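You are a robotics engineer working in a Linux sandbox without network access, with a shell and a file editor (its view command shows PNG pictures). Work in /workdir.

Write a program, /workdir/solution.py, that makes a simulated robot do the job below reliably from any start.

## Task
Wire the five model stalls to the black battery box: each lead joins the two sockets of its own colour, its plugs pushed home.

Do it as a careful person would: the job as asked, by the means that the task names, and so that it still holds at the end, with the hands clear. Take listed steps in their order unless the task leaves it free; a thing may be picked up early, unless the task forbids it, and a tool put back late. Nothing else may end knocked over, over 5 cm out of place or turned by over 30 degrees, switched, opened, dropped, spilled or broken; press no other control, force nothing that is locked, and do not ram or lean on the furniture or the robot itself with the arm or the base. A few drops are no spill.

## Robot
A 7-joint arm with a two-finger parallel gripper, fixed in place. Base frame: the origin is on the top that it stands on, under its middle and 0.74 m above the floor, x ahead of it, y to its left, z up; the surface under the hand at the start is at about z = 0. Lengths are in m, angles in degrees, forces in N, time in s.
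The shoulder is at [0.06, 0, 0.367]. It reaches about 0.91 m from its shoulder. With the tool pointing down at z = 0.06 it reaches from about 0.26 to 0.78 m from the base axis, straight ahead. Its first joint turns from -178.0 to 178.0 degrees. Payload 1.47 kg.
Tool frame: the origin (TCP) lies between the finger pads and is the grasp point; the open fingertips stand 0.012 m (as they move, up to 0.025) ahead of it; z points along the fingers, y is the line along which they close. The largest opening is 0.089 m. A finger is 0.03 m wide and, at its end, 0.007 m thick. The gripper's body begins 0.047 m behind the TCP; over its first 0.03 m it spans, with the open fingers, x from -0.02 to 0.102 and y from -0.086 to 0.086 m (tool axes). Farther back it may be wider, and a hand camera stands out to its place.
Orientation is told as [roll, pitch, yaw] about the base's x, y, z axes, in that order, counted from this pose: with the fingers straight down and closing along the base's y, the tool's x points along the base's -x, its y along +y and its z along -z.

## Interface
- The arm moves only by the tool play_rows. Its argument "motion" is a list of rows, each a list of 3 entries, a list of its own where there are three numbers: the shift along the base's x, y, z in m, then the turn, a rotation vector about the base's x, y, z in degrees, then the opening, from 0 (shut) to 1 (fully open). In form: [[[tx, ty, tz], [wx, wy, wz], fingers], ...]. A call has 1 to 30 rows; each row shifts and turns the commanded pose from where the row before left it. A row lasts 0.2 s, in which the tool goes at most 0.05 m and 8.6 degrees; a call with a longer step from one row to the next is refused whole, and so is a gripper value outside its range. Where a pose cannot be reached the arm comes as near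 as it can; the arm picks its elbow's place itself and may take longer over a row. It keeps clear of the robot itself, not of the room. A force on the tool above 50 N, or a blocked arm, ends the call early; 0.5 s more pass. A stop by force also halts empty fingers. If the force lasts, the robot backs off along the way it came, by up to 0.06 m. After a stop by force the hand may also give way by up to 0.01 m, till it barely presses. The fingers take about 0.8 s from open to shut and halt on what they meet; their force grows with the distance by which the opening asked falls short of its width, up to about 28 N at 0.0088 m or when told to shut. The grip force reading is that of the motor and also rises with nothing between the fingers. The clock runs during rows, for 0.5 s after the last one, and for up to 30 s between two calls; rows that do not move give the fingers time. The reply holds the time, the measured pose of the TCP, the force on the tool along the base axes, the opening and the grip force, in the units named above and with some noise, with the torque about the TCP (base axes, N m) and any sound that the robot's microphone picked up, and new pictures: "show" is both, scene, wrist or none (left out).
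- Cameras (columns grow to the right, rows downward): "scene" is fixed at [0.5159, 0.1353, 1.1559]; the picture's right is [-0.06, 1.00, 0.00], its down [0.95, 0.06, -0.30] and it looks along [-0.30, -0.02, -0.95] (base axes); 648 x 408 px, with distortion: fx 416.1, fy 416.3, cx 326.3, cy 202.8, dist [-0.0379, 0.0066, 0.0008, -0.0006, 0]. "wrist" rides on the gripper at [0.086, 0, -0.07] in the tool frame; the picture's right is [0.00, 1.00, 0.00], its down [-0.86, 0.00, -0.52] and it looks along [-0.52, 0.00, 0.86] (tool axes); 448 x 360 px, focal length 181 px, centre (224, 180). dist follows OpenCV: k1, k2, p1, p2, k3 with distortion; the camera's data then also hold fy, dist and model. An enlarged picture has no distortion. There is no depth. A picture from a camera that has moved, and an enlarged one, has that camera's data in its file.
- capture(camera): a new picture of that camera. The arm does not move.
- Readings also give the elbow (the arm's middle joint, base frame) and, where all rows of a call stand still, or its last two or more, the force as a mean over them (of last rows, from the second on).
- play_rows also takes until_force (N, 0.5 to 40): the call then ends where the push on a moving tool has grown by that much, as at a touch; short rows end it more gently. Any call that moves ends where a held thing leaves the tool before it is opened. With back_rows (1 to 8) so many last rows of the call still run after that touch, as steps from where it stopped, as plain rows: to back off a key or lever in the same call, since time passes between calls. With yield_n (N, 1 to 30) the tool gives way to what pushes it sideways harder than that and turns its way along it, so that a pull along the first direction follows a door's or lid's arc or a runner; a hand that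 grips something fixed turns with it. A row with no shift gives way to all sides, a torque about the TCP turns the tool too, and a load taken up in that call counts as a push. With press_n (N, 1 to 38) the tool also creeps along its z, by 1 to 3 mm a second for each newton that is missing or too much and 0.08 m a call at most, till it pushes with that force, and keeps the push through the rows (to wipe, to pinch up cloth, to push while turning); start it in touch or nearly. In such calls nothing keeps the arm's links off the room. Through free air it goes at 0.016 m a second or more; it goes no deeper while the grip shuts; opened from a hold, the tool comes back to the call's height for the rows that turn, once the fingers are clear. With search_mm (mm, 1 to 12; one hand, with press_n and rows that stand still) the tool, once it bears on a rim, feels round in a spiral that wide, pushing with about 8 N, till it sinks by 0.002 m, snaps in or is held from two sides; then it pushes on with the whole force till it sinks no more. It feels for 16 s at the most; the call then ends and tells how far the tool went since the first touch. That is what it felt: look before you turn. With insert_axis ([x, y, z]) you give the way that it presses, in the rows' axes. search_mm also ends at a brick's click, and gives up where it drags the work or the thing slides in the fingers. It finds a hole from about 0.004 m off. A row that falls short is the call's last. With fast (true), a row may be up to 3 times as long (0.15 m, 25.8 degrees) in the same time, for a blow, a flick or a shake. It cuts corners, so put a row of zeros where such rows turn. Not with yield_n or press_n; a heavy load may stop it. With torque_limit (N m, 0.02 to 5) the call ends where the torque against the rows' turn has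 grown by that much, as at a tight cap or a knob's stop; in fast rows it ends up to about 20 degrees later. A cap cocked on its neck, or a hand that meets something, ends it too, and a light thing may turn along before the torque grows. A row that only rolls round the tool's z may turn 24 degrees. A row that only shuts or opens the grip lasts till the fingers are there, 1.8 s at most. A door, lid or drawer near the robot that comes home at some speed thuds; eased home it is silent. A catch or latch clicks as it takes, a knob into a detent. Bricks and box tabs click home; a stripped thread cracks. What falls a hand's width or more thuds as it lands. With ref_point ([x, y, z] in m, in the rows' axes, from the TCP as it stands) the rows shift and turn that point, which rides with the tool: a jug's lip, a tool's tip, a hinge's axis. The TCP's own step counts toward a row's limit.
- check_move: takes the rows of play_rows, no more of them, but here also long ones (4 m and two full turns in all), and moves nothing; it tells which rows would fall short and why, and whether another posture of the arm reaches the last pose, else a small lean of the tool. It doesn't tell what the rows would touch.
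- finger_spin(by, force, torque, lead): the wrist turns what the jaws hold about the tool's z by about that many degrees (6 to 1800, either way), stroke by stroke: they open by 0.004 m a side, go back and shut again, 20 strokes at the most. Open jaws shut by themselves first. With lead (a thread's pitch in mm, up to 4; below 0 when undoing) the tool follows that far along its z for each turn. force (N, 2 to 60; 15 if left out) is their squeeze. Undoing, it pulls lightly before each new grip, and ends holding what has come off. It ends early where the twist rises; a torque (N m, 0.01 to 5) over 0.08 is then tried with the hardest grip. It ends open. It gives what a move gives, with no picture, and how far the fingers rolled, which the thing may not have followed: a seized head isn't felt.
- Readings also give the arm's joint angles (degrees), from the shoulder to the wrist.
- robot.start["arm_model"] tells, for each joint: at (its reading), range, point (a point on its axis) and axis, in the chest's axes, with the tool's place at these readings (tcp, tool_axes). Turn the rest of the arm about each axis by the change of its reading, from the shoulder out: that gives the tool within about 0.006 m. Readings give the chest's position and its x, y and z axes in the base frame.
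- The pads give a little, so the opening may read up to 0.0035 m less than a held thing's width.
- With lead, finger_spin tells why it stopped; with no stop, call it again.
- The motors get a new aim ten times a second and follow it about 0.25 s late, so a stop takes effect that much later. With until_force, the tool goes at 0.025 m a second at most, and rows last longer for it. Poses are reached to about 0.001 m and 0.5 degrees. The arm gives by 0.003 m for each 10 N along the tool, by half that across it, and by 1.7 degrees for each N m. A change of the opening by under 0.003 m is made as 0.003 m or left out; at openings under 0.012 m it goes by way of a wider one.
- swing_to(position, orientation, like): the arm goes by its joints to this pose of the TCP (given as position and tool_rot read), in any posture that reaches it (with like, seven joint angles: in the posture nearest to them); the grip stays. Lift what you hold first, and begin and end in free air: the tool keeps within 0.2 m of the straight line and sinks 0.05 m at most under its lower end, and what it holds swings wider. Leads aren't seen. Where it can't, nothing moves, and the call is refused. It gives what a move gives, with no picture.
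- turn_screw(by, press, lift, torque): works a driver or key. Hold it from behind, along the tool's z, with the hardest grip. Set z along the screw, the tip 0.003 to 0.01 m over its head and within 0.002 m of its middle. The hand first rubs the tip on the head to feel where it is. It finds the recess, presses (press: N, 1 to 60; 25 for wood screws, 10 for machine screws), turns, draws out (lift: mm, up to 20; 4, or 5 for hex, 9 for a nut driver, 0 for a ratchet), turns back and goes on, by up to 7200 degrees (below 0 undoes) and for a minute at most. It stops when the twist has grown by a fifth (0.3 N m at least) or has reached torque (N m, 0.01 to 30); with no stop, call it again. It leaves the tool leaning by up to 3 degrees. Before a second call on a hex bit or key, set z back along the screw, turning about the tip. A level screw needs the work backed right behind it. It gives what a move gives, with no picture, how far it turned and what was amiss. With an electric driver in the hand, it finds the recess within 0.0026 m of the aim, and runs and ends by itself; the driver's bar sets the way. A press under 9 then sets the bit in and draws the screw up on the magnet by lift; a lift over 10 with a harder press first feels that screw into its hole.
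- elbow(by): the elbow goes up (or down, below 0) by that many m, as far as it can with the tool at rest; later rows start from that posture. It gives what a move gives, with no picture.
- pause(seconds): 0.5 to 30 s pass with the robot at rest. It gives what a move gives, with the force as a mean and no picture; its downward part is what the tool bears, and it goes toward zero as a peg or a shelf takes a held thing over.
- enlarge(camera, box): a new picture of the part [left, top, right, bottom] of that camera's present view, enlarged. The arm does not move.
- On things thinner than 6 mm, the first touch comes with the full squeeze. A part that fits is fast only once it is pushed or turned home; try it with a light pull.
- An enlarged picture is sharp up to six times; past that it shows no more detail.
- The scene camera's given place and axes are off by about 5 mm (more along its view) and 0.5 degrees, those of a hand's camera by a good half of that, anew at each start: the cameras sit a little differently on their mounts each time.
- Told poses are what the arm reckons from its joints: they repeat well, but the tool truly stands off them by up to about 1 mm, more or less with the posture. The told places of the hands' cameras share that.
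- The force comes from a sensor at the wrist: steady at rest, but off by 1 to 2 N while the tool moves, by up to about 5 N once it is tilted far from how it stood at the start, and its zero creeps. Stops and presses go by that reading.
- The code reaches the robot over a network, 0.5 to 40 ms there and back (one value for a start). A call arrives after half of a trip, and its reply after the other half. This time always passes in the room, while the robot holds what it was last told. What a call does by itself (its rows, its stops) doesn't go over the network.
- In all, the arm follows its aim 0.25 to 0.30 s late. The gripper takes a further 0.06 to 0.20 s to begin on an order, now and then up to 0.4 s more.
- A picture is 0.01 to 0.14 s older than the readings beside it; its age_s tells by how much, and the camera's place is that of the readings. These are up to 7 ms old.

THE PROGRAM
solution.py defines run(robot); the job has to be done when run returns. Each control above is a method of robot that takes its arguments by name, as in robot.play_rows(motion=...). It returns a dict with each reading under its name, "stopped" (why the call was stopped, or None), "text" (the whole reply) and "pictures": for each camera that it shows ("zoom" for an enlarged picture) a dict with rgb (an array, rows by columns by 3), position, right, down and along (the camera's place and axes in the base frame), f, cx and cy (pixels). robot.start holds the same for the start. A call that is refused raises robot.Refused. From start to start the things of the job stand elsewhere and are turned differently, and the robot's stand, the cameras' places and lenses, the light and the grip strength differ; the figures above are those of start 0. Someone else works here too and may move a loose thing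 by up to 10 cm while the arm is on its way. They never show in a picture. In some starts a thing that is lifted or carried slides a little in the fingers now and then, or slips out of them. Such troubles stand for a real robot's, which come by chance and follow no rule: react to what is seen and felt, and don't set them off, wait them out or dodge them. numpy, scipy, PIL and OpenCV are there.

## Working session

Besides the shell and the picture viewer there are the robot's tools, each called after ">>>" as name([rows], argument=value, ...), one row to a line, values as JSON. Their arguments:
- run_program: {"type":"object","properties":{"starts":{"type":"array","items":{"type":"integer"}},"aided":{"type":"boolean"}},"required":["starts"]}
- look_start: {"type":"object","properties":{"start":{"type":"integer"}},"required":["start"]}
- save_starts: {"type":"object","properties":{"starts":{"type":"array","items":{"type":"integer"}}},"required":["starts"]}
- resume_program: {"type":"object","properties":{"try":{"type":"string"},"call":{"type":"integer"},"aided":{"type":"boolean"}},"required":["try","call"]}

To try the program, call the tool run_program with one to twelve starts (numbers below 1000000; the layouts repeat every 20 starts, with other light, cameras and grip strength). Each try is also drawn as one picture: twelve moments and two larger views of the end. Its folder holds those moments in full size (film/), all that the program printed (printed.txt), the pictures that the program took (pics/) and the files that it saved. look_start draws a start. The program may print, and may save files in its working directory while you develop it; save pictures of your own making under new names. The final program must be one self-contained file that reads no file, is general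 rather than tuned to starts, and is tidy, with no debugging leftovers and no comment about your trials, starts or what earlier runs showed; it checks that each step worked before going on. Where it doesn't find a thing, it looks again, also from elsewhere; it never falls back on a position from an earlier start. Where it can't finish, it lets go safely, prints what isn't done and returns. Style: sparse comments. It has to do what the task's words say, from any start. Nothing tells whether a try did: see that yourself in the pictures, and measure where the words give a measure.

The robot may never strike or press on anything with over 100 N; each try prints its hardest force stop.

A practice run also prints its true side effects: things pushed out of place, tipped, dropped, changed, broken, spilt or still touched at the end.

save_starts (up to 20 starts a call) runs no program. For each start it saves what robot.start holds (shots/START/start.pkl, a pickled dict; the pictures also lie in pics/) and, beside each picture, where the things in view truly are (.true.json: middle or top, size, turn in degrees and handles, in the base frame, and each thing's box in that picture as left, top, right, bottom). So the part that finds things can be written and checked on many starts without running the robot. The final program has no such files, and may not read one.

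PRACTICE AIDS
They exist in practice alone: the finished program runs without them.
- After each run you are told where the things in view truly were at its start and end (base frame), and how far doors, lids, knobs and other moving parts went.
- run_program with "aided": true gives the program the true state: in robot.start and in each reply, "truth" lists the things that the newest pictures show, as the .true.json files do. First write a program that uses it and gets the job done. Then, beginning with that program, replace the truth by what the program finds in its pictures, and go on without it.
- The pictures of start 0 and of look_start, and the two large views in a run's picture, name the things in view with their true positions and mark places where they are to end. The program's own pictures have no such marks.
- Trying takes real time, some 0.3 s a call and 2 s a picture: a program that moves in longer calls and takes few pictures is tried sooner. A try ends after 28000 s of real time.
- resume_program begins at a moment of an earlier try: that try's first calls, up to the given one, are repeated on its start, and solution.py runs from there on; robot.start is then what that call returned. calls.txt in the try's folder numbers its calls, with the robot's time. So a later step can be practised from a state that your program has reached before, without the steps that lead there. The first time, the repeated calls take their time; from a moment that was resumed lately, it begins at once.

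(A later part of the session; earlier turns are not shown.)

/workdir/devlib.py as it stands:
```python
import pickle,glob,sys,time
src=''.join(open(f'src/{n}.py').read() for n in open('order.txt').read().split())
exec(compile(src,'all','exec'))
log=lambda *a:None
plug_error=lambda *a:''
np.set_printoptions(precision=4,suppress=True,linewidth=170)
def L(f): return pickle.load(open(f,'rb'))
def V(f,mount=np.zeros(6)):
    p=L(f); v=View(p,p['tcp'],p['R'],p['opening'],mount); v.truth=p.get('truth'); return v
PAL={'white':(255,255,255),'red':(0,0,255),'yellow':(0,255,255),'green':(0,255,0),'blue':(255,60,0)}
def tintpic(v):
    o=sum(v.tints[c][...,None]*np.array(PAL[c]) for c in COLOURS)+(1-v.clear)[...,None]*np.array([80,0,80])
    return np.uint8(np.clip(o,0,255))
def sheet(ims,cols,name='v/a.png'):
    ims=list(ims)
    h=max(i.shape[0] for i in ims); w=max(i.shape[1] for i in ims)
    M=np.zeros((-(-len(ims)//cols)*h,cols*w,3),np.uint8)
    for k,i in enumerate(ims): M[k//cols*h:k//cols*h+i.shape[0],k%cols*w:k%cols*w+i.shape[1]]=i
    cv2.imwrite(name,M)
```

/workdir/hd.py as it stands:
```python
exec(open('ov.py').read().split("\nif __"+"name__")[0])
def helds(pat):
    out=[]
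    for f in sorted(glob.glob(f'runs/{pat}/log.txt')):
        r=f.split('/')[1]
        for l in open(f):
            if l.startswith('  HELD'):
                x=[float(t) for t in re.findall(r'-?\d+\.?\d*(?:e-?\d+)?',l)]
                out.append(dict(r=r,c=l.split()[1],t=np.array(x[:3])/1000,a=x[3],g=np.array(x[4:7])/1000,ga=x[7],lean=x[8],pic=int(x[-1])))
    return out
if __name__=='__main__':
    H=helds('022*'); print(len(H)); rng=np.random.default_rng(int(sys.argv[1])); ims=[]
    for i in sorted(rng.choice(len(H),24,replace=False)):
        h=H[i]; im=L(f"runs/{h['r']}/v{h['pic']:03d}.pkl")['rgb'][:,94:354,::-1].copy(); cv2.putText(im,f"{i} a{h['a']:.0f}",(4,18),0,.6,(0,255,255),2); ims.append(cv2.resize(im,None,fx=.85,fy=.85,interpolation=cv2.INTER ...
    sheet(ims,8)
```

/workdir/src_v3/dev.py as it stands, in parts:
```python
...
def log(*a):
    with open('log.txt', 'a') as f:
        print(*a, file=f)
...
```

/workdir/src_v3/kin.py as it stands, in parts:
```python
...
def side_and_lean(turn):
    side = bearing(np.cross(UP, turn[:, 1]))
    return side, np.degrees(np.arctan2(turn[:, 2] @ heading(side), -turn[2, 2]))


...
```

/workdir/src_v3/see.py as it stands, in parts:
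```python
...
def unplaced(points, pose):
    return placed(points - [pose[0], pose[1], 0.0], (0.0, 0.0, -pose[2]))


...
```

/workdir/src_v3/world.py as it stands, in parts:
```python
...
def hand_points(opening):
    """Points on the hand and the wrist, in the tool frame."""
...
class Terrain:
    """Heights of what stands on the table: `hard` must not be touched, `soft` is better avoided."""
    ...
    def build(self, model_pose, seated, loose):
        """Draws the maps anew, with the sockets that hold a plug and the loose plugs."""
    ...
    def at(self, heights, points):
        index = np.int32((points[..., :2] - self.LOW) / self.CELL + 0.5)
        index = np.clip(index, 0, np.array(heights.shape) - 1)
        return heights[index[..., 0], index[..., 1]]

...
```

```bash
cd /workdir && sed -n 352,378p src/job.py; for s in 4 12; do echo == $s; python3 lg.py 022_start$s; done; ls runs/022_start4 | grep -v pkl
```

```text
        return self.ranked(q, hold, self.layings(colour, hold, start) if loose else self.fetchings(colour, start))

    def plan(self, colour, plugs):
        """The cheapest way to take one of a lead's loose plugs: plug, hold and posture."""
        choices = []
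        for n, plug in enumerate(sorted(plugs, key=lambda p: abs(unplaced(p.centre, self.pose)[1]))):
            if self.anchor(colour) is None:
                choices += [(0.3 * n + (angle - 30) / 8, plug, full_hold(angle)) for angle in (30.0, 36.0, 42.0)]
            choices += [(6 + 0.3 * n + lean / 12, plug, corner_hold(swing_of(plug) + lean)) for lean in (0, 10, 20)]
        best, most = None, 60.0
        for extra, plug, hold in sorted(choices, key=lambda choice: choice[0]):
            if extra + 1 < most:
                self.redraw(but=plug)
                start = station(plug.centre, bearing(plug.axis), swing_of(plug) - hold.angle)
                for cost, q in self.grasps(plug, hold):
                    for more, _ in self.carries(colour, hold, start, q)[:1] if extra + cost < most else []:
                        if extra + cost + more < most:
                            best, most = (plug, hold, q), extra + cost + more
        if best is None:
            raise Stuck(f"the {colour} plug lies out of the fingers' reach")
        self.redraw(but=best[0])
        log('PLAN', best[0].centre.round(3), round(best[1].angle), np.degrees(best[2]).round(), round(most, 1))  # DEV
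        return best

    # Handling

    def here(self):
== 4
0:white [3, 5] 34.2 at(0.21,0.26,0.020)a30 s0/0.94 t1 (-8,28,30) (-8,29,31) (-8,27,30) c-4.0 p20:-9.2s p22:-9.3s (-7,28,29)
1:white [5] 100.8 at(0.39,0.35,0.020)a90 s2/0.9 t2 !fingers missed white plug
2:white [5] 131.0 at(0.39,0.35,0.020)a90 s4/0.93 t-0 (22,20,88) (21,20,88) PIV-7 (14,32,10) (14,31,22) (14,31,22) c-0.6 SEARCH(2,0,-7) p20:-8.7 p28:-8.7 p36:-15.5 (8,23,13) (8,23,15) (8,23,14) c-3.6 p20:-9.9s p22:-9.9s (8,24,15)
3:yellow [1, 8] 256.6 at(0.16,-0.19,0.020)a30 s-1/0.95 t1 (-8,28,30) (-8,28,30) (-8,28,30) c-0.2 SEARCH(0,0,-6) p20:-10.1s p22:-10.3s (-9,28,30)
4:yellow [8] 331.4 at(0.36,-0.20,0.020)a90 s4/0.94 t1 (22,20,90) (21,21,90) PIV-6 (12,32,12) (11,31,13) (11,32,12) c-2.5 p20:-9.8s p22:-9.8s (11,31,11)
5:red [2, 9] 418.6 at(0.20,0.34,0.020)a30 s-1/0.97 t1 (-8,28,30) (-7,28,29) (-8,28,28) c-1.6 SEARCH(2,-0,-6) p20:-10.7s p22:-10.7s (-9,27,25)
6:red [9] 502.0 at(0.33,0.28,0.020)a90 s1/0.93 t1 (22,20,90) (22,20,90) PIV-4 (12,34,10) (12,34,10) (12,33,10) c-0.3 SEARCH(2,2,-8) p20:-8.6 p28:-10.9 p36:-13.8 (7,25,28) (7,25,-6) (7,24,-5) c0.2 SEARCH(-2,-0,-10) p20:-10.1s (7,25,-5)
7:green [4, 7] 625.6 at(0.18,-0.31,0.020)a30 s-1/0.98 t4 (-8,27,29) (-9,26,28) (-8,26,27) c-3.7 p20:-9.7s p22:-9.8s (-9,27,27)
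8:green [7] 692.3 at(0.29,0.29,0.020)a90 s3/0.95 t1 (22,20,90) !arm finds no way with green plug
9:green [7] 773.0 at(0.35,0.33,0.027)a63 s33/0.95 t0 (20,28,60) (20,27,60) PIV-5 (13,33,14) (13,33,18) (13,33,18) c-4.7 p20:-10.1s p22:-10.1s (13,33,18)
10:blue [0, 6] 854.0 at(0.20,0.42,0.020)a30 s-2/0.97 t1 (-8,28,30) (-8,27,30) (-8,28,30) c-0.9 SEARCH(1,0,-8) p20:-10.4s p22:-10.6s (-8,27,30)
11:blue [6] 923.6 !blue plug lies out of fingers' reach
12:blue [6] 929.7 !blue plug lies out of fingers' reach
13:blue [6] 934.4 !blue plug lies out of fingers' reach !FINAL white3:-0 white5:0 red2:1 red9:0 yellow1:1 yellow8:1 green4:-0 green7:0 blue0:1 blue6:OUT cpu 26
== 12
0:yellow [1, 8] 33.5 at(0.17,-0.13,0.020)a30 s4/0.45 !there is no room round yellow plug
1:yellow [1, 8] 67.4 at(0.17,-0.13,0.020)a30 s0/0.57 t1 (-6,31,30) (-4,30,36) (-4,31,36) c-4.0 p20:-10.0s p22:-10.1s (-4,30,36)
2:yellow [8] 132.9 at(0.29,-0.17,0.020)a90 s2/0.74 t0 (23,20,90) (23,19,93) PIV-6 (13,32,13) (13,32,7) (14,32,19) c-3.2 p20:-10.0s p22:-10.0s (14,32,19)
3:white [3, 5] 227.0 at(0.16,0.32,0.023)a30 s-2/0.94 t0 (-8,27,30) (-8,28,27) (-7,28,24) c-4.7 p20:-10.0s p22:-10.1s (-8,28,21)
4:white [5] 294.1 at(0.26,0.33,0.020)a90 s2/0.9 t0 (20,20,90) (21,19,90) PIV-0 (20,21,-21) !arm finds no way with white plug
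5:white [5] 399.5 at(0.26,0.38,0.027)a69 s29/0.93 t0 (20,27,63) (20,26,64) PIV-8 (12,32,7) (12,33,-11) !hand was stopped over socket !arm finds no way with white plug
6:white [5] 476.4 at(0.24,-0.08,0.022)a99 s35/0.86 t-0 !fingers missed white plug
7:red [2, 9] 526.1 at(0.15,0.40,0.020)a30 s-1/0.97 t0 (-8,26,30) (-8,26,27) (-8,27,22) c-0.9 SEARCH(-1,-2,-5) p20:-9.5 p28:-11.8s p30:-13.1s p32:-13.5s (-10,25,25)
8:red [9] 608.9 at(0.25,0.33,0.020)a90 s3/0.92 t0 (23,20,90) merr2 (23,19,90) PIV-6 (12,32,14) merr2 (13,32,10) (13,31,2) c-0.7 SEARCH(-5,-5,-5) (14,29,20) merr2 (14,29,19) (14,29,16) c-0.9 SEARCH(4,1,-5) p20:-7.4 p28:-8.3 p36:-13.7 (8,22,43) !red plug did not go home
9:red [9] 763.9 at(0.26,0.35,0.020)a90 s4/0.95 t-2 !fingers missed red plug
10:red [9] 791.5 at(0.26,0.35,0.020)a90 s3/0.96 t1 !fingers missed red plug
11:green [4, 7] 817.7 at(0.16,-0.21,0.020)a30 s0/0.96 t1 (-8,27,30) (-8,27,28) (-8,27,28) c-0.4 SEARCH(1,1,-5) p20:-10.6s p22:-10.6s (-8,27,29)
12:green [7] 896.1 at(0.22,0.42,0.020)a90 s1/0.94 t0 (24,20,90) (23,20,92) PIV-6 (14,32,16) (14,32,16) (13,32,16) c-3.4 p20:-9.5s p22:-9.5s (14,32,15)
13:blue [0, 6] 983.7 at(0.15,0.47,0.020)a30 s-1/0.97 t0 (-8,26,30) (-8,26,29) (-8,27,30) c-1.0 SEARCH(2,2,-5) p20:-6.5 p28:-10.5s p30:-10.7s (-8,25,29)
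14:blue [6] 1056.8 at(0.30,-0.21,0.020)a90 s1/0.93 t1 (23,20,90) (23,20,90) PIV-7 (14,32,11) (14,32,1) (13,31,21) c-1.5 SEARCH(-2,0,-6) p20:-13.4s p22:-13.5s (13,27,20) !FINAL white3:1 white5:OUT red2:-0 red9:OUT yellow1:-0 yellow8:0 green4:-0 green7:0 blue0:1 blue6:0 cpu 34
calls.txt
film
film.png
log.txt
pics
printed.txt
solution.py
```

```bash
cd /workdir && python3 lg.py 022_start4 1 8 11 | cut -c1-150; awk '/=====/{n++} n==12' runs/022_start4/log.txt | grep -E 'grasp|ways|pic'; awk '/=====/{n++} n==9' runs/022_start4/log.txt | grep -E 'grasp|ways|pic'; awk '/=====/{n++} n==2' runs/022_start4/log.txt | grep -E 'pic';  python3 lg.py 022_start12 9 | cut -c1-150;  awk '/=====/{n++} n==10||n==11' runs/022_start12/log.txt | grep -E 'pic'
```

```text
 # 61 swing 103.3 [0.391, 0.3291, 0.2703] [ 35 3 10 123 -1 54 60] 0.02 [1.1, -0.4, -0.5] 
 # 62 play_ 104.5 [0.4114, 0.4065, 0.2699] [ 38 16 12 106 -4 58 67] 0.0888 [1.0, 0.1, 0.1] 
 # 64 play_ 106.8 [0.3694, 0.253, 0.2696] [ 31 -9 8 137 1 52 53] 0.0888 [0.6, 0.2, -0.8] 
plugs white [(array([0.389, 0.354, 0.021]), 23, -2, 0.91, 'err[2.8 0.2 1. ]mm 61deg')]
PLAN [0.389 0.354 0.02 ] 90 [ 48. 33. -0. 128. 0. 19. 25.] 6.3
 # 66 swing 110.0 [0.3702, 0.3447, 0.2505] [ 49 4 -1 125 0 51 25] 0.0888 [1.0, 0.1, -0.4] 
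 # 67 play_ 111.6 [0.3702, 0.3449, 0.0994] [ 48 23 0 130 0 27 25] 0.024 [0.8, 0.2, -0.5] 
 # 68 play_ 112.5 [0.3541, 0.3818, 0.0996] [ 52 25 0 126 -1 29 30] 0.024 [1.1, -0.1, -0.6] 
 # 70 play_ 113.6 [0.3849, 0.3087, 0.0999] [ 44 21 0 133 0 26 20] 0.024 [0.9, 0.2, -0.6] 
 # 72 play_ 114.6 [0.3702, 0.3448, 0.0995] [ 48 23 0 130 -1 27 25] 0.024 [0.5, -0.6, -0.3] 
SIGHT [-0.5 -1.4 0.2] -1 slope 2 0.9 err[ 2.3 -1.2 0.2]mm 60deg
 # 73 play_ 115.8 [0.3693, 0.3442, 0.0578] [ 48 30 0 129 -1 21 26] 0.024 [0.7, 0.0, -0.3] 
 # 74 play_ u3} 118.0 [0.3692, 0.3448, 0.0412] [ 48 32 0 128 -1 19 27] 0.024 [0.9, 0.1, 0.9] STOP 8: ed; the commanded pos
 # 75 play_ 118.8 [0.3691, 0.3447, 0.0413] [ 48 32 0 128 -1 19 26] 0.024 [1.2, 0.2, 0.1] 
touch True [-0. 0.3 1.8]
 # 76 play_ 119.9 [0.3693, 0.3444, 0.0415] [ 48 32 0 129 -1 19 26] 0.0173 [1.3, 0.2, -0.4] 
STUCK the fingers missed the white plug
 # 78 play_ 120.8 [0.3692, 0.3444, 0.0415] [ 48 32 0 129 -1 19 26] 0.0195 [1.2, 0.3, -0.8] 
 # 79 play_ u3.5} 124.9 [0.3692, 0.3455, 0.1115] [ 48 21 1 130 -1 29 27] 0.0195 [0.6, -0.2, -0.8] 
 # 81 play_ u3.5} 131.0 [0.3694, 0.3449, 0.2499] [ 47 4 2 126 0 50 26] 0.0195 [0.9, -0.1, -0.5] 
1:white [5] 100.8
 # 414 swing 694.1 [0.3883, 0.3298, 0.2697] [ 31 3 14 123 -1 54 61] 0.02 [0.9, -0.1, -1.4] 
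 # 415 play_ 695.2 [0.4093, 0.4069, 0.27] [ 35 16 16 106 -5 58 68] 0.0888 [1.2, 0.1, -1.0] 
 # 417 play_ 696.8 [0.3679, 0.2522, 0.27] [ 27 -10 12 137 3 52 52] 0.0888 [1.3, -0.2, -1.2] 
plugs green [(array([0.288, 0.288, 0.019]), 62, 0, 0.94, 'err[-0.4 -1.6 -0.8]mm 0deg')]
PLAN [0.288 0.288 0.02 ] 90 [ 32. 23. 12. 150. -34. 8. 14.] 7.0
 # 419 swing 699.5 [0.278, 0.2695, 0.2502] [ 14 -22 37 148 17 51 -25] 0.0888 [1.3, 0.0, -1.4] 
 # 420 play_ 701.0 [0.2785, 0.2696, 0.0995] [ 10 11 37 154 -21 19 4] 0.024 [0.8, -0.2, -0.9] 
 # 421 play_ 702.1 [0.2425, 0.2881, 0.1] [ 15 10 39 155 -20 18 10] 0.024 [0.9, -0.1, -1.1] 
 # 423 play_ 703.2 [0.3142, 0.2508, 0.0993] [ 6 12 35 152 -21 20 -2] 0.024 [0.7, 0.1, -1.2] 
 # 425 play_ 704.2 [0.2781, 0.2696, 0.0992] [ 11 11 36 154 -20 19 4] 0.024 [0.5, -0.1, -1.4] 
SIGHT [1.3 0. 0.3] -1 slope 3 0.95 err[ 0.9 -1.5 0.3]mm 3deg
 # 426 play_ 705.4 [0.2791, 0.2699, 0.0574] [ 21 20 22 151 -37 13 17] 0.024 [1.0, 0.3, -1.0] 
 # 427 play_ u3} 707.7 [0.2795, 0.2696, 0.0394] [ 26 24 16 149 -42 10 21] 0.024 [0.9, -0.7, -0.4] STOP 8: ed; the commanded pos
 # 428 play_ 708.5 [0.2793, 0.2697, 0.0404] [ 26 24 16 149 -42 10 21] 0.024 [0.7, -0.1, -1.5] 
touch True [ 0. -0.2 0.9]
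 # 429 play_ 709.6 [0.2793, 0.2696, 0.0403] [ 26 24 16 149 -42 10 21] 0.012 [0.8, -0.1, -1.4] 
 HELD green [21.8 -0.3 20.3] a 90.0 guess [21. 0. 20.3] 90.0 lean -0.0 world [0.289, 0.288, 0.02] pic 113
 # 432 play_ u3.5} 710.6 [0.279, 0.2697, 0.0529] [ 22 21 21 150 -38 12 18] 0.012 [0.8, -0.2, -1.4] 
 # 433 play_ u3.5} 711.7 [0.279, 0.27, 0.0648] [ 19 19 25 151 -34 14 15] 0.012 [1.0, 0.0, -1.1] 
 # 434 play_ u3.5} 712.7 [0.279, 0.2694, 0.0773] [ 16 16 29 152 -30 16 11] 0.012 [1.2, -0.2, -1.4] 
 # 435 play_ u3.5} 713.7 [0.2791, 0.2693, 0.0897] [ 13 13 33 153 -25 17 8] 0.012 [0.6, 0.0, -1.6] 
 # 436 play_ u3.5} 716.3 [0.3182, 0.2732, 0.1225] [ 7 10 37 148 -14 25 3] 0.012 [0.4, 0.1, -1.5] 
 # 437 play_ u3.5} 718.9 [0.3578, 0.276, 0.1553] [ 6 8 36 142 -8 32 3] 0.012 [0.9, -0.3, -1.5] 
 # 438 play_ u3.5} 721.5 [0.3975, 0.2801, 0.1881] [ 5 8 35 134 -7 39 6] 0.012 [1.0, -0.4, -0.9] 
 # 439 play_ u3.5} 724.1 [0.438, 0.2841, 0.2207] [ 5 10 33 125 -8 46 12] 0.012 [1.1, -0.5, -1.4] 
 # 440 play_ u3.5} 727.1 [0.4168, 0.224, 0.22] [ 1 0 31 136 0 44 8] 0.012 [1.4, -0.3, -1.5] 
 # 441 play_ u3.5} 730.1 [0.3962, 0.1652, 0.2207] [ -1 -10 27 145 6 43 5] 0.012 [0.6, 0.1, -1.2] 
 # 442 play_ u3.5} 733.2 [0.3763, 0.1066, 0.2204] [ -3 -18 22 153 10 44 2] 0.012 [0.5, 0.1, -1.5] 
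 # 443 play_ u3.5} 736.2 [0.357, 0.0474, 0.2205] [ -8 -25 18 159 11 46 -2] 0.012 [0.9, 0.3, -1.5] 
track [0, 7] 2 [-0.7 1.3 7.2] merr[0.7 0.2] 0.5 at [0.334, 0.047]
STUCK the arm finds no way with the green plug
 # 447 play_ u3.5} 737.0 [0.357, 0.0474, 0.2204] [ -8 -25 18 159 11 45 -2] 0.012 [1.2, 0.5, -1.4] 
 # 448 play_ u3.5} 737.7 [0.357, 0.0474, 0.2204] [ -8 -25 18 159 11 45 -2] 0.012 [1.0, 0.5, -1.3] 
 # 449 play_ u3.5} 738.5 [0.357, 0.0474, 0.2204] [ -8 -25 18 159 11 45 -2] 0.012 [1.1, 0.3, -1.6] 
 # 450 play_ u3.5} 739.2 [0.357, 0.0474, 0.2204] [ -8 -25 18 159 11 45 -2] 0.012 [1.0, 0.5, -1.5] 
 # 451 play_ u3.5} 742.3 [0.3513, 0.1111, 0.2204] [ 0 -23 22 157 12 45 -8] 0.012 [1.1, -0.4, -0.8] 
 # 452 play_ u3.5} 745.4 [0.3475, 0.1756, 0.2205] [ 6 -18 26 152 11 44 -14] 0.012 [1.2, -0.6, -1.0] 
 # 453 play_ u3.5} 748.5 [0.3455, 0.2411, 0.2202] [ 10 -10 30 146 7 44 -20] 0.012 [1.2, -0.7, -0.9] 
 # 454 play_ u3.5} 751.8 [0.3455, 0.3082, 0.2205] [ 13 0 34 136 0 44 -25] 0.012 [1.2, -0.8, -1.0] 
 # 455 play_ u3.5} 753.7 [0.3457, 0.3076, 0.1844] [ 14 5 33 138 -4 38 -22] 0.012 [0.8, -0.5, -0.8] 
 # 456 play_ u3.5} 755.6 [0.3454, 0.3079, 0.1501] [ 15 11 31 139 -11 32 -17] 0.012 [0.5, -0.3, -0.8] 
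 # 457 play_ u3.5} 757.5 [0.3452, 0.3076, 0.1149] [ 18 17 28 139 -17 27 -12] 0.012 [0.9, -0.4, -0.9] 
 # 458 play_ u3.5} 759.5 [0.3452, 0.3081, 0.0793] [ 21 23 23 138 -24 22 -8] 0.012 [1.0, -0.6, -0.7] 
 # 459 play_ u2.5} 762.4 [0.346, 0.3069, 0.0402] [ 26 30 17 136 -29 17 -3] 0.012 [0.9, 0.0, -0.6] STOP 12: ed; the commanded po
 # 460 play_ 763.5 [0.3451, 0.3075, 0.0399] [ 26 30 17 136 -29 17 -3] 0.02 [0.6, -0.6, -1.2] 
 # 461 play_ u3.5} 766.9 [0.3456, 0.3073, 0.1102] [ 18 18 27 139 -18 26 -12] 0.02 [1.0, -0.3, -1.1] 
 # 463 play_ u3.5} 773.0 [0.3455, 0.3075, 0.2498] [ 14 -4 33 134 3 49 -28] 0.02 [1.4, -0.1, -1.3] 
8:green [7] 692.3
 # 565 swing 926.1 [0.4098, -0.2312, 0.2697] [-30 -5 -3 133 0 53 -48] 0.02 [1.4, 0.3, -1.4] 
 # 566 play_ 928.0 [0.3896, -0.1543, 0.2697] [-26 -16 2 144 0 52 -40] 0.0888 [1.1, 0.0, -1.2] 
 # 568 play_ 929.7 [0.4311, -0.3095, 0.2702] [-33 6 -8 119 1 55 -56] 0.0888 [1.0, 0.4, -1.4] 
plugs blue [(array([ 0.39 , -0.324, 0.01 ]), -44, -8, 0.95, 'err[1.5 0.3 0.2]mm 88deg')]
STUCK the blue plug lies out of the fingers' reach
11:blue [6] 923.6
  # pic 141
  # pic 142
grasp 82 [-44.   0.] 0.0729 1.397
grasp 92 [-44. -10.] 0.0744 2.492
grasp 102 [-44. -20.] 0.0743 3.527
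  # pic 143
  # pic 109
  # pic 110
grasp 90 [62.  0.] -0.0014 0.0
ways 2 [(0.5, array([2., 0.]))] best 0.5
ways 2 [(0.5, array([2., 0.]))] best 0.5
  # pic 111
  # pic 112
  # pic 113
  HELD green [21.8 -0.3 20.3] a 90.0 guess [21.   0.  20.3] 90.0 lean -0.0 world [0.289, 0.288, 0.02] pic 113
ways 2 [(0.5, array([2., 0.]))] best 0.5
  # pic 114
ways 1 [] best 0.0
  # pic 115
ways 8 [(1.0, array([73.,  0.])), (2.0, array([73.,  0.]))] best 1.0
  # pic 116
  # pic 21
  # pic 22
  # pic 23
  # pic 24
  # pic 25
  # pic 26
 # 482 swing 765.3 [0.2753, 0.3858, 0.2704] [ 54 -1 7 128 0 53 16] 0.0201 [-0.1, 0.4, 0.4] 
 # 483 play_ 767.0 [0.218, 0.4422, 0.27] [ 58 4 12 122 -1 54 26] 0.0887 [-0.1, 0.2, 0.5] 
 # 485 play_ 768.6 [0.3313, 0.3292, 0.2704] [ 48 -4 3 131 0 53 5] 0.0887 [-0.2, 0.4, -0.1] 
plugs red [(array([0.26 , 0.351, 0.022]), 105, 7, 0.93, 'err[-0.6 -0.3 -0.1]mm 7deg')]
PLAN [0.26 0.351 0.02 ] 90 [ 71. 26. -9. 143. 20. 12. -62.] 7.2
 # 487 swing 770.7 [0.2649, 0.3301, 0.25] [ 82 -10 -23 140 -6 49 -42] 0.0887 [0.0, 0.3, 0.3] 
 # 488 play_ 772.3 [0.2652, 0.33, 0.0987] [ 78 15 -18 146 12 21 -56] 0.0245 [-0.1, 0.5, 0.4] 
 # 489 play_ 773.2 [0.2268, 0.32, 0.0991] [ 82 11 -18 151 10 19 -50] 0.0245 [-0.1, 0.2, 0.2] 
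 # 491 play_ 774.4 [0.3036, 0.3403, 0.1001] [ 76 18 -20 139 15 24 -62] 0.0245 [0.3, 0.1, 0.6] 
 # 493 play_ 775.4 [0.2649, 0.3301, 0.0994] [ 80 14 -19 146 13 21 -56] 0.0245 [-0.1, 0.2, 0.2] 
SIGHT [ 0.2 -0.4 1.7] 3 slope 4 0.95 err[-0.4 -0.7 -0.3]mm 4deg
 # 494 play_ 776.6 [0.2668, 0.3306, 0.0598] [ 74 22 -13 144 19 15 -64] 0.0245 [0.0, 0.1, 0.3] 
 # 495 play_ u3} 778.9 [0.2667, 0.3307, 0.0387] [ 73 27 -11 143 23 12 -67] 0.0245 [-0.2, 0.4, 0.2] STOP 7: ed; the commanded pos
 # 496 play_ 779.7 [0.2664, 0.3303, 0.04] [ 73 26 -11 143 23 12 -67] 0.0245 [0.0, 0.2, 0.2] 
touch True [ 0.2 -0.1 -2. ]
 # 497 play_ 780.8 [0.2664, 0.3303, 0.04] [ 73 26 -11 143 23 12 -67] 0.0167 [0.0, 0.3, 0.2] 
STUCK the fingers missed the red plug
 # 499 play_ 782.0 [0.2664, 0.3303, 0.0399] [ 73 26 -11 143 23 12 -67] 0.0201 [0.1, 0.4, 0.2] 
 # 500 play_ u3.5} 785.4 [0.2662, 0.3293, 0.1096] [ 80 12 -20 146 11 23 -58] 0.0201 [-0.2, 0.3, 0.0] 
 # 502 play_ u3.5} 791.5 [0.2664, 0.3302, 0.2505] [ 79 -10 -21 140 -5 49 -46] 0.0201 [0.0, 0.4, 0.2] 
9:red [9] 763.9
  # pic 113
  # pic 114
  # pic 115
  # pic 116
  # pic 117
  # pic 118
  # pic 119
  # pic 120
  # pic 121
  # pic 122
  # pic 123
  # pic 124
```

```bash
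cd /workdir && python3 - <<'E'
exec(open('devlib.py').read())
ims=[L(f'runs/022_start{s}/v{n:03d}.pkl')['rgb'][...,::-1] for s,n in ((4,23),(4,24),(4,25),(12,115),(12,116),(12,117),(4,141),(4,142))]
sheet(ims,4)
E
```

```text
(no output)
```

View /workdir/v/a.png

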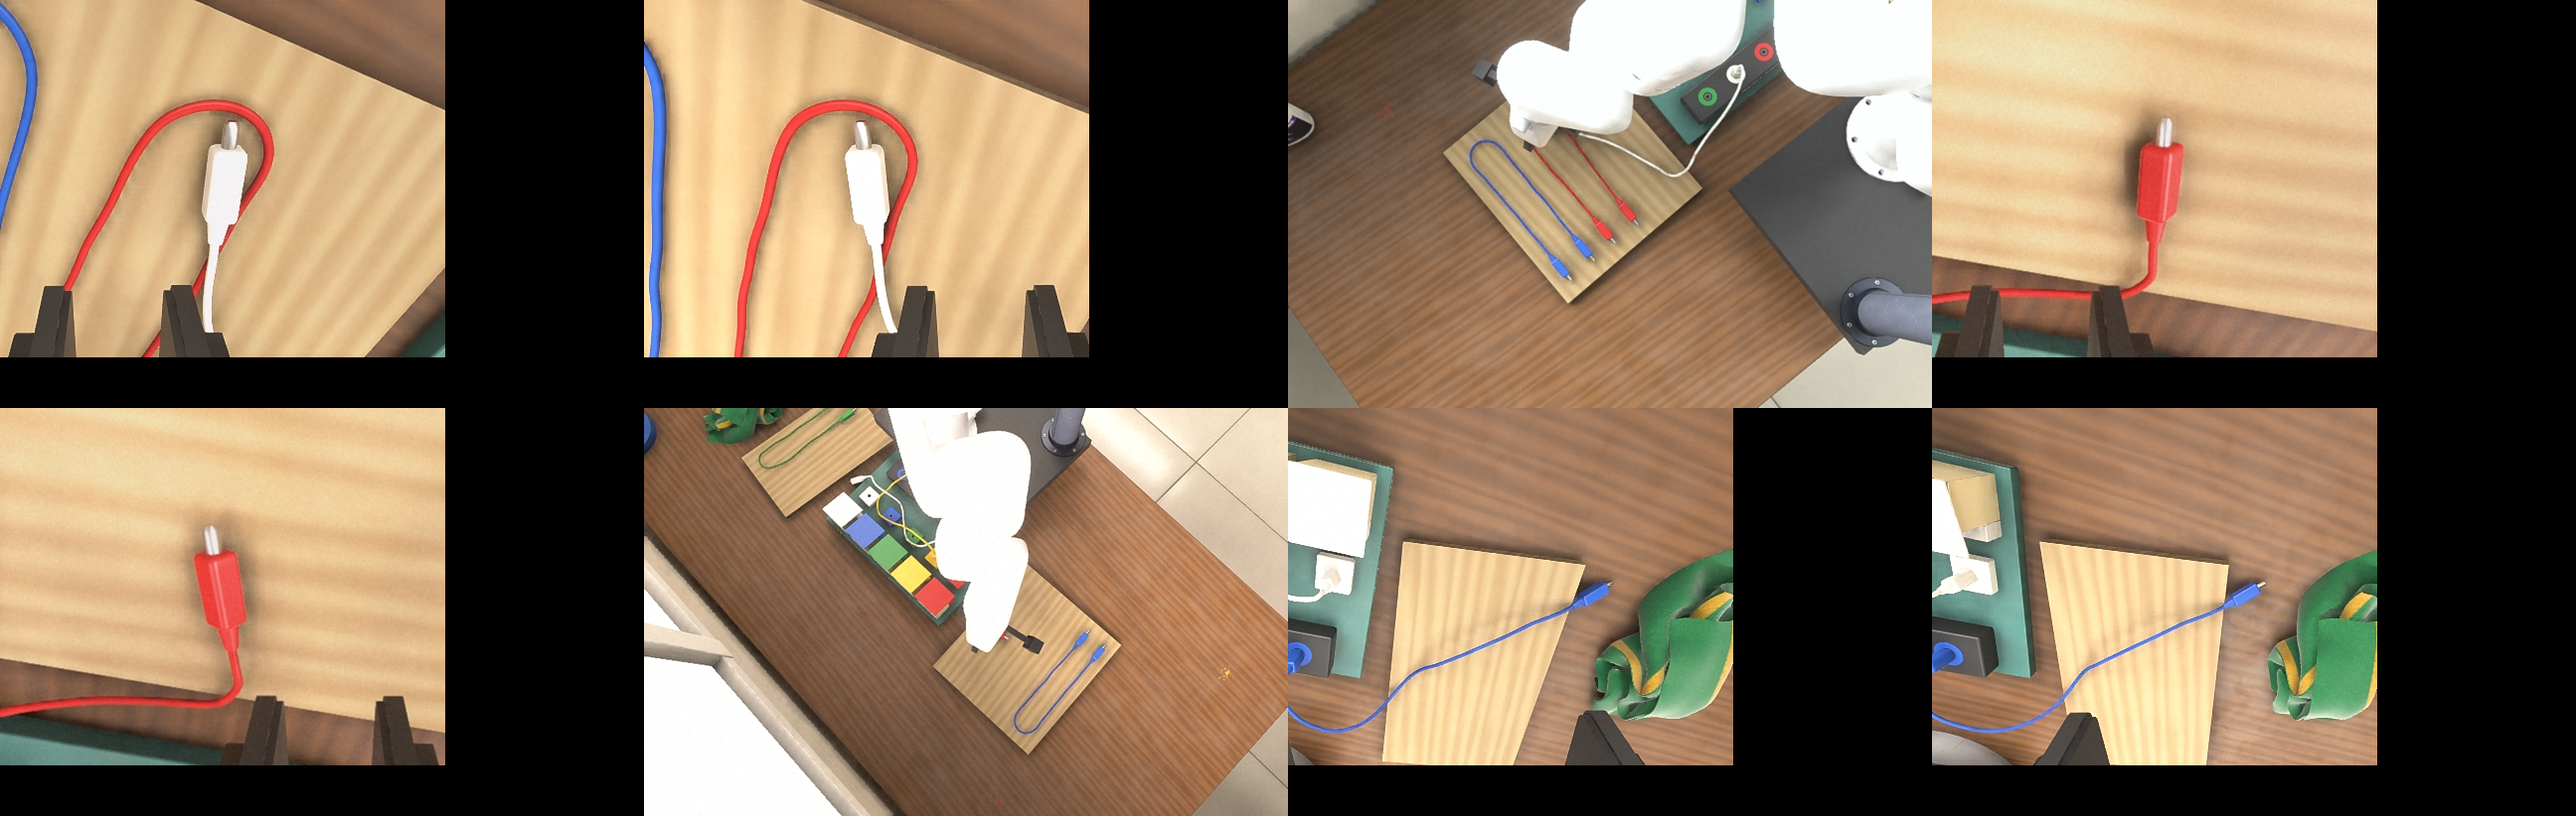

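```bash
cd /workdir
for s in 0 7; do echo == $s; python3 lg.py 022_start$s | cut -c1-260; grep -n -i "stopped in row" runs/022_start$s/log.txt | grep -v "as much as\|press_n" | cut -c1-220; done
```

```text
== 0
0:white [3, 5] 33.0 at(0.21,0.16,0.020)a30 s-1/0.97 t1 (-8,26,30) (-8,26,35) (-8,26,34) c-4.6 p20:-9.8s p22:-10.6s p24:-10.7s (-11,25,36)
1:white [5] 100.9 at(0.29,0.17,0.020)a100 s2/0.88 t2 (23,19,100) (22,19,100) PIV0 (20,20,-66) !arm finds no way with white plug
2:white [5] 212.4 at(0.29,0.23,0.026)a92 s13/0.89 t0 (23,21,88) (23,21,90) PIV-4 (16,31,0) (17,31,32) (16,31,32) c-2.1 p20:-9.9s p22:-9.9s (16,31,31)
3:yellow [1, 8] 305.9 at(0.21,-0.32,0.020)a30 s0/0.91 t0 (-8,26,30) (-8,26,24) (-8,26,36) c-4.1 #219HARD p20:-5.5 #220HARD p28:-9.4s #221HARD p30:-10.1s (-10,25,37)
4:yellow [8] 373.7 at(0.32,-0.31,0.020)a90 s1/0.88 t0 (23,20,90) (22,20,90) PIV-6 (14,31,6) merr2 (14,32,26) (15,31,26) c-2.6 p20:-9.6s p22:-9.6s (16,32,24)
5:red [2, 9] 464.0 at(0.21,0.24,0.020)a30 s-1/0.97 t1 (-8,27,30) merr2 merr2 (-8,28,28) (-8,27,24) c-1.1 SEARCH(0,3,-6) p20:-10.0s p22:-10.1s (-8,27,24)
6:red [9] 542.3 at(0.30,0.17,0.020)a100 s3/0.93 t2 (24,18,100) (24,18,102) PIV0 (23,23,-21) (22,21,-121) #382HARD !hand was stopped over socket !arm finds no way with red plug !HOOKED [-1.7, 0.0, 0.5] !HOOKED [-1.6, -0.1, 0.4]
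7:red [9] 614.7 !red plug lies out of fingers' reach
8:red [9] 635.4 !red plug lies out of fingers' reach
9:green [4, 7] 650.9 at(0.21,-0.37,0.020)a30 s0/0.97 t1 (-9,26,30) (-8,26,30) (-9,26,31) c-0.3 SEARCH(2,-0,-5) p20:-6.6 p28:-10.8s p30:-10.9s (-9,25,30)
10:green [7] 727.7 at(0.31,0.25,0.020)a90 s1/0.92 t1 (24,20,90) (24,20,92) PIV-4 (15,33,16) (14,33,16) (14,33,16) c-2.9 p20:-9.4s p22:-9.7s (14,33,18)
11:blue [0, 6] 814.3 at(0.21,0.32,0.020)a30 s0/0.98 t1 (-8,27,30) (-9,26,28) (-8,26,24) c-0.0 SEARCH(-0,1,-4) p20:-10.0s p22:-10.0s (-9,26,22)
12:blue [6] 891.2 at(0.31,-0.36,0.020)a90 s2/0.93 t1 (23,20,90) (22,20,90) PIV-5 (14,32,13) (14,32,19) (14,32,19) c-1.4 SEARCH(4,1,-7) p20:-13.2 p28:-21.7 p36:-21.8 (8,16,25) !LOST MODEL (8,16,12) (8,16,12) c0.1 SEARCH(1,2,-4) p20:-8.8s p22:-8.9s (7,16,12) !FI
303:  # 219 play_ {'until_force': 20} 358.7 [0.2319, -0.0981, 0.076] [-13  12   0 158 -29  44  -8] 0.012 [1.4, 0.1, 0.6]  stopped in row 7: the force on the tool passed its limit at 50 N (the readings are from af
305:  # 220 play_ {'until_force': 28} 361.3 [0.2315, -0.0978, 0.0721] [-14  11   0 159 -31  41  -8] 0.012 [1.7, 0.9, -2.3] snap stopped in row 11: the force on the tool passed its limit at 130 N (the readings are from 
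307:  # 221 play_ {'until_force': 30} 362.7 [0.2296, -0.0978, 0.0714] [-14  11   0 160 -31  41  -8] 0.012 [-0.6, 1.7, -7.2]  stopped in row 5: the force on the tool passed its limit at 116 N (the readings are from a
449:SEARCH [ 0.3  2.8 -6.1]  stopped in row 10: it sank and bears again, or is held from two sides; the commanded pose 
531:  # 382 play_  608.9 [0.2713, 0.0861, 0.1086] [ 98  60 -17 130 -34  86 173] 0.012 [-1.9, -0.1, 0.4]  stopped in row 14: the arm was blocked (hand on something outside); the commanded pose is 
634:SEARCH [ 2.1 -0.5 -5.2]  stopped in row 10: it sank and bears again, or is held from two sides; the commanded pose 
780:SEARCH [-0.1  1.1 -4.4]  stopped in row 10: it sank and bears again, or is held from two sides; the commanded pose 
898:SEARCH [ 1.2  1.8 -4.2]  stopped in row 10: it sank and bears again, or is held from two sides; the commanded pose 
== 7
0:white [3, 5] 33.0 at(0.20,0.29,0.020)a30 s1/0.95 t0 (-9,28,30) (-9,28,30) (-8,28,30) c-3.5 p20:-10.3s p22:-10.3s (-8,28,31)
1:white [5] 97.8 at(0.29,0.33,0.020)a90 s2/0.9 t1 (21,20,90) (21,20,90) PIV-7 (14,30,3) (14,30,-23) !hand was stopped over socket !arm finds no way with white plug
2:white [5] 178.7 !white plug lies out of fingers' reach
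3:white [5] 193.7 !white plug lies out of fingers' reach
4:yellow [1, 8] 204.0 at(0.20,-0.12,0.020)a30 s1/0.94 t1 (-8,27,30) (-8,26,31) (-8,26,31) c-2.9 p20:-9.7s p22:-9.6s (-8,27,30)
5:yellow [8] 277.4 at(0.30,-0.15,0.020)a100 s3/0.94 t2 (22,19,100) (22,18,100) PIV-0 (20,26,-7) (19,25,-83) #234HARD !hand was stopped over socket !arm finds no way with yellow plug
6:yellow [8] 358.4 !yellow plug lies out of fingers' reach
7:yellow [8] 366.0 !yellow plug lies out of fingers' reach
8:red [2, 9] 372.8 at(0.20,0.38,0.020)a30 s-2/0.97 t1 (-8,27,30) merr2 (-8,27,30) (-8,26,30) c-4.0 p20:-9.2s p22:-9.5s (-8,27,31)
9:red [9] 440.8 at(0.28,0.33,0.020)a90 s2/0.93 t0 (23,20,90) (24,20,90) PIV-5 (14,32,14) (13,32,14) (13,33,14) c-1.6 SEARCH(1,5,-8) p20:-8.2 p28:-13.3 p36:-21.5 (6,22,65) (5,22,-41) (5,22,-40) c-0.5 SEARCH(-0,0,-5) p20:-7.7 p28:-7.8 p36:-7.8 (6,22,-39) !red pl
10:red [9] 569.6 !red plug lies out of fingers' reach
11:red [9] 583.3 !red plug lies out of fingers' reach
12:green [4, 7] 590.6 at(0.20,-0.21,0.020)a30 s0/0.97 t1 (-8,27,30) merr16 !LOST MODEL !LOST MODEL (-7,28,29) (-8,28,31) c-0.4 SEARCH(-0,1,-1) (-8,27,29) merr14 !LOST MODEL (-8,27,29) (-8,27,29) c-0.3 SEARCH(0,-0,-0) (-8,27,28) !green plug did not go home
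13:green [4, 7] 737.2 at(0.30,0.34,0.020)a90 s25/0.95 t1 (19,26,62) (20,26,62) PIV-0 (16,30,22) !LOST MODEL (17,30,40) (17,30,40) c-0.8 SEARCH(7,2,-7) (14,28,34) (14,28,35) (14,29,36) c-0.1 SEARCH(-8,-1,-6) (14,27,38) !green plug did not go home
14:green [4, 7] 896.1 at(0.28,0.36,0.027)a30 s25/0.98 t-0 (-8,27,28) !LOST MODEL !LOST MODEL (-8,27,29) (-7,27,29) c-0.7 SEARCH(-5,1,-5) p20:-5.9 p28:-11.2s p30:-11.3s (-7,27,30)
15:green [7] 973.7 at(0.33,0.43,0.020)a90 s1/0.94 t1 (23,20,90) (24,20,90) PIV-5 (15,32,14) (14,32,10) (14,33,3) c-1.2 SEARCH(-26,4,-31) (12,16,69) !hand was stopped over socket
16:blue [0, 6] 1099.9 at(0.19,0.45,0.020)a30 s-1/0.98 t1 (-8,26,30) (-8,27,31) (-8,26,32) c-0.5 SEARCH(3,0,-5) p20:-8.5 p28:-8.9s #694HARD p30:-9.0s (-8,26,30)
17:blue [6] 1171.3 at(0.34,-0.20,0.020)a90 s1/0.93 t0 (22,20,90) (22,20,90) PIV-6 (12,32,13) (12,33,13) (12,32,13) c-4.3 p20:-7.1s p22:-8.4s p24:-8.6s (12,32,15) !FINAL white3:-0 white5:OUT red2:-0 red9:3 yellow1:-0 yellow8:OUT green4:-0 green7:OUT blue0:2 blu
331:  # 234 play_  347.1 [0.2777, 0.1228, 0.0837] [  89  -67 -139  152   13   42 -151] 0.012 [-0.2, 0.1, 0.0]  stopped in row 14: the force on the tool passed its limit at 58 N (the readings are from a
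521:SEARCH [-0.1  0.5 -4.8]  stopped in row 10: it sank and bears again, or is held from two sides; the commanded pose 
841:SEARCH [-5.2  1.1 -5.3]  stopped in row 10: it sank and bears again, or is held from two sides; the commanded pose 
1002:SEARCH [ 2.8  0.4 -5.3]  stopped in row 10: it sank and bears again, or is held from two sides; the commanded pose 
1007:  # 694 play_ {'until_force': 30} 1161.1 [0.2225, -0.0085, 0.0742] [ 34  11 -29 161   2  43  -7] 0.012 [-0.4, -0.5, 4.1]  stopped in row 9: the force on the tool passed its limit at 98 N (the readings are from af
```

```bash
cd /workdir && sed -n 996,1012p runs/022_start7/log.txt | cut -c1-200; sed -n 298,310p runs/022_start0/log.txt | grep pic; python3 - <<'E'
exec(open('ov.py').read().split("\nif __"+"name__")[0])
ims=[]
for s,ln in ((7,1007),(0,307)):
    Ls=open(f'runs/022_start{s}/log.txt').read().splitlines()
    n=int([l for l in Ls[ln:] if l.startswith('  # pic')][0].split()[-1]); v=V(f'runs/022_start{s}/v{n:03d}.pkl')
    m=None
    for k in range(n,0,-1):
        t=[t for t in L(f'runs/022_start{s}/v{k:03d}.pkl')['truth'] if t['name'].startswith('model')]
        if t: m=t[0]; break
    pose=np.array([*m['centre'][:2],np.radians(m['yaw']+90)])
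    T=Terrain.__new__(Terrain); T.clutter=np.zeros((600,900),np.float32); T.boards=[]; T.build(pose,[],[])
    c=hand_points(.018); P=v.tcp+c@v.tool.T; d=T.at(T.hard,P)-P[:,2]; k=np.argsort(-d)[:400]; k=[i for i in k if c[i,2]<-.04][:3]
    print(s,n,pose,np.round(side_and_lean(v.tool)),v.tcp,[(c[i],round(d[i],4),unplaced(P[i],pose)) for i in k],m)
    ims+=[v.rgb[...,::-1],L(f'runs/022_start{s}/v{n+1:03d}.pkl')['rgb'][...,::-1]]
sheet(ims,4)
E
```

```text
  # pic 185
  HELD blue [-7.7 -0.1 26.3] a 31.9 guess [-7.9  0.  26.7] 30.9 lean -30.9 world [0.2, -0.015, 0.069] pic 185
  # 689 play_  1145.4 [0.2195, -0.0104, 0.0876] [ 28   5 -25 163  -5  44  -6] 0.012 [0.1, -0.3, 0.1]  
  # 690 play_ {'until_force': 6} 1146.9 [0.2199, -0.0103, 0.0827] [ 35   7 -31 163  -2  43  -8] 0.012 [0.0, 0.0, 0.4]  stopped in row 5: the force on the tool changed by as much as was asked; the comm
contact [ 0.1 -1.1 -0.5] 
  # 691 play_ {'press_n': 10} 1154.3 [0.2226, -0.0088, 0.0779] [ 34  10 -30 161   2  44  -8] 0.012 [0.0, -0.6, 1.3]  stopped in row 10: it sank and bears again, or is held from two sides; the commande
SEARCH [ 2.8  0.4 -5.3]  stopped in row 10: it sank and bears again, or is held from two sides; the commanded pose 
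  # 692 play_ {'until_force': 20} 1156.6 [0.2226, -0.0088, 0.0747] [ 34  11 -29 161   2  43  -8] 0.012 [0.3, -0.5, -7.0]  stopped in row 9: the force on the tool changed by as much as was asked; the c
push 20 [ 2.8  0.4 -8.5] 
  # 693 play_ {'until_force': 28} 1159.0 [0.2226, -0.0086, 0.0743] [ 34  11 -29 161   2  43  -8] 0.012 [-0.3, -0.8, 2.4] snap stopped in row 10: the force on the tool changed by as much as was asked; 
push 28 [ 2.8  0.6 -8.9] snap
  # 694 play_ {'until_force': 30} 1161.1 [0.2225, -0.0085, 0.0742] [ 34  11 -29 161   2  43  -7] 0.012 [-0.4, -0.5, 4.1]  stopped in row 9: the force on the tool passed its limit at 98 N (the readings
push 30 [ 2.7  0.7 -9. ] snap
  # pic 186
  HELD blue [-7.9 -0.2 25.9] a 29.5 guess [-7.7 -0.  26.3] 31.9 lean -33.5 world [0.202, -0.012, 0.058] pic 186
  # 696 play_  1162.7 [0.2226, -0.0083, 0.0746] [ 34  11 -29 161   2  43  -7] 0.0196 [-0.5, 0.8, 1.8]  
  # 697 play_ {'until_force': 3.5} 1166.0 [0.2604, -0.0009, 0.1317] [ 34   2 -30 154  -4  58  -2] 0.02 [-0.4, -0.3, 0.3]  
  # pic 53
  HELD yellow [-8.5  0.3 26.5] a 36.0 guess [-8.4  0.  26. ] 24.1 lean -24.0 world [0.209, -0.108, 0.068] pic 53
  # pic 54
  HELD yellow [-10.4   0.3  25.2] a 37.1 guess [-8.5  0.  26.5] 36.0 lean -33.1 world [0.209, -0.107, 0.057] pic 54
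7 186 [0.266  0.094  0.0349] [  9. -34.] [ 0.2225 -0.0085  0.0742] [(array([ 0.0983, -0.0125, -0.0661]), np.float64(0.0007), array([ 0.0689, -0.0735,  0.0748])), (array([ 0.0983, -0.0063, -0.0661]), np.float64(0.0006), array([ 0.0697, -0.0797,  0.0749])), (array([ 0.0983,  0.    , -0.0661]), np.float64(0.0005), array([ 0.0704, -0.0859,  0.075 ]))] {'name': 'model stall street', 'centre': [0.266, 0.094, 0.04], 'size': [0.33, 0.21, 0.081], 'yaw': -88.0, 'tilt': 0, 'foot_top_z': [0.0, 0.081]}
0 54 [ 0.275  -0.053   0.0349] [ 23. -33.] [ 0.2296 -0.0978  0.0714] [(array([ 0.0983,  0.    , -0.0661]), np.float64(0.0024), array([ 0.0637, -0.0008,  0.0731])), (array([ 0.0983,  0.0063, -0.0661]), np.float64(0.0024), array([ 0.0659, -0.0066,  0.0731])), (array([ 0.0983,  0.0125, -0.0661]), np.float64(0.0023), array([ 0.0681, -0.0125,  0.0732]))] {'name': 'model stall street', 'centre': [0.275, -0.053, 0.04], 'size': [0.33, 0.21, 0.081], 'yaw': -88.0, 'tilt': 0, 'foot_top_z': [0.0, 0.081]}
```

View /workdir/v/a.png

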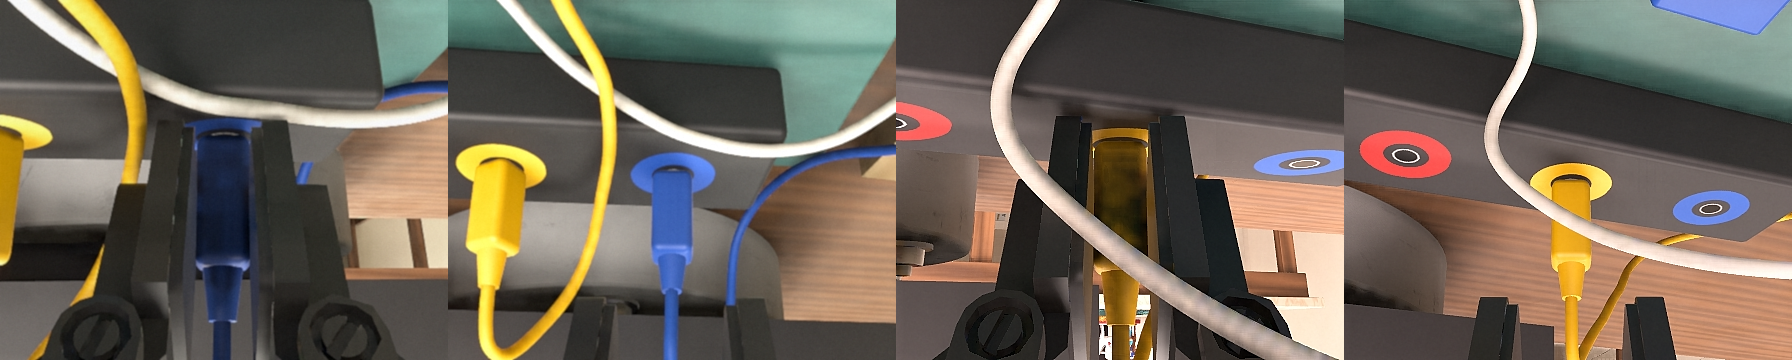

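```bash
cd /workdir && awk '/=====/{n++} n<=2' runs/022_start12/log.txt | grep -E 'pic|SIGHT|plugs y' | tr '\n' ' ' | cut -c1-1500; grep FINAL runs/022_start7/log.txt; python3 ov.py 022_start12 12 13 17 18
```

```text
  # pic 0   # pic 1   # pic 2   # pic 3   # pic 4   # pic 5   # pic 6   # pic 7 plugs yellow []   # pic 8   # pic 9 plugs yellow [(array([ 0.167, -0.128,  0.02 ]), 174, -1, 0.88, 'err[-0.4  0.9 -0.5]mm 1deg'), (array([ 0.163, -0.17 ,  0.018]), 173, -5, 0.79, 'err[ 0.6  0.1 -2.2]mm 5deg')]   # pic 10   # pic 11 plugs yellow [(array([ 0.168, -0.129,  0.02 ]), 174, -2, 0.85, 'err[1.4 0.2 0.2]mm 2deg'), (array([ 0.165, -0.171,  0.017]), 174, -4, 0.8, 'err[ 3.4 -0.8 -2.6]mm 4deg')]   # pic 12   # pic 13 SIGHT [ -1.8   2.3 -11.6] -4 slope 4 0.45 err[ -0.5   2.5 -11.6]mm 5deg   # pic 14   # pic 15   # pic 16   # pic 17 plugs yellow [(array([ 0.164, -0.17 ,  0.02 ]), 174, -3, 0.94, 'err[ 1.9 -0.4  0.3]mm 3deg'), (array([ 0.172, -0.129,  0.018]), 173, -9, 0.8, 'err[ 5.3  0.3 -1.8]mm 9deg')]   # pic 18   # pic 19 SIGHT [-2.  -0.5 -1.7] 1 slope 0 0.57 err[ 3.3 -0.2 -1.7]mm 0deg   # pic 20   HELD yellow [-5.9  0.1 31.1] a 30.1 guess [-8.3  0.  27. ] 30.0 lean 59.9 world [0.167, -0.129, 0.02] pic 20   # pic 21   # pic 22   # pic 23   HELD yellow [-4.4  0.7 30.3] a 35.9 guess [-5.9  0.  31.1] 30.1 lean -29.9 world [0.166, 0.036, 0.131] pic 23   # pic 24   HELD yellow [-4.1  0.  30.8] a 35.9 guess [-4.4  0.  30.3] 35.9 lean -35.9 world [0.164, 0.036, 0.077] pic 24   # pic 25   HELD yellow [-3.7  0.1 30.5] a 36.2 guess [-4.1  0.  30.8] 35.9 lean -36.2 world [0.165, 0.036, 0.056] pic 25   # pic 26 
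FINAL white3:-0 white5:OUT red2:-0 red9:3 yellow1:-0 yellow8:OUT green4:-0 green7:OUT blue0:2 blue6:3 cpu 39
```

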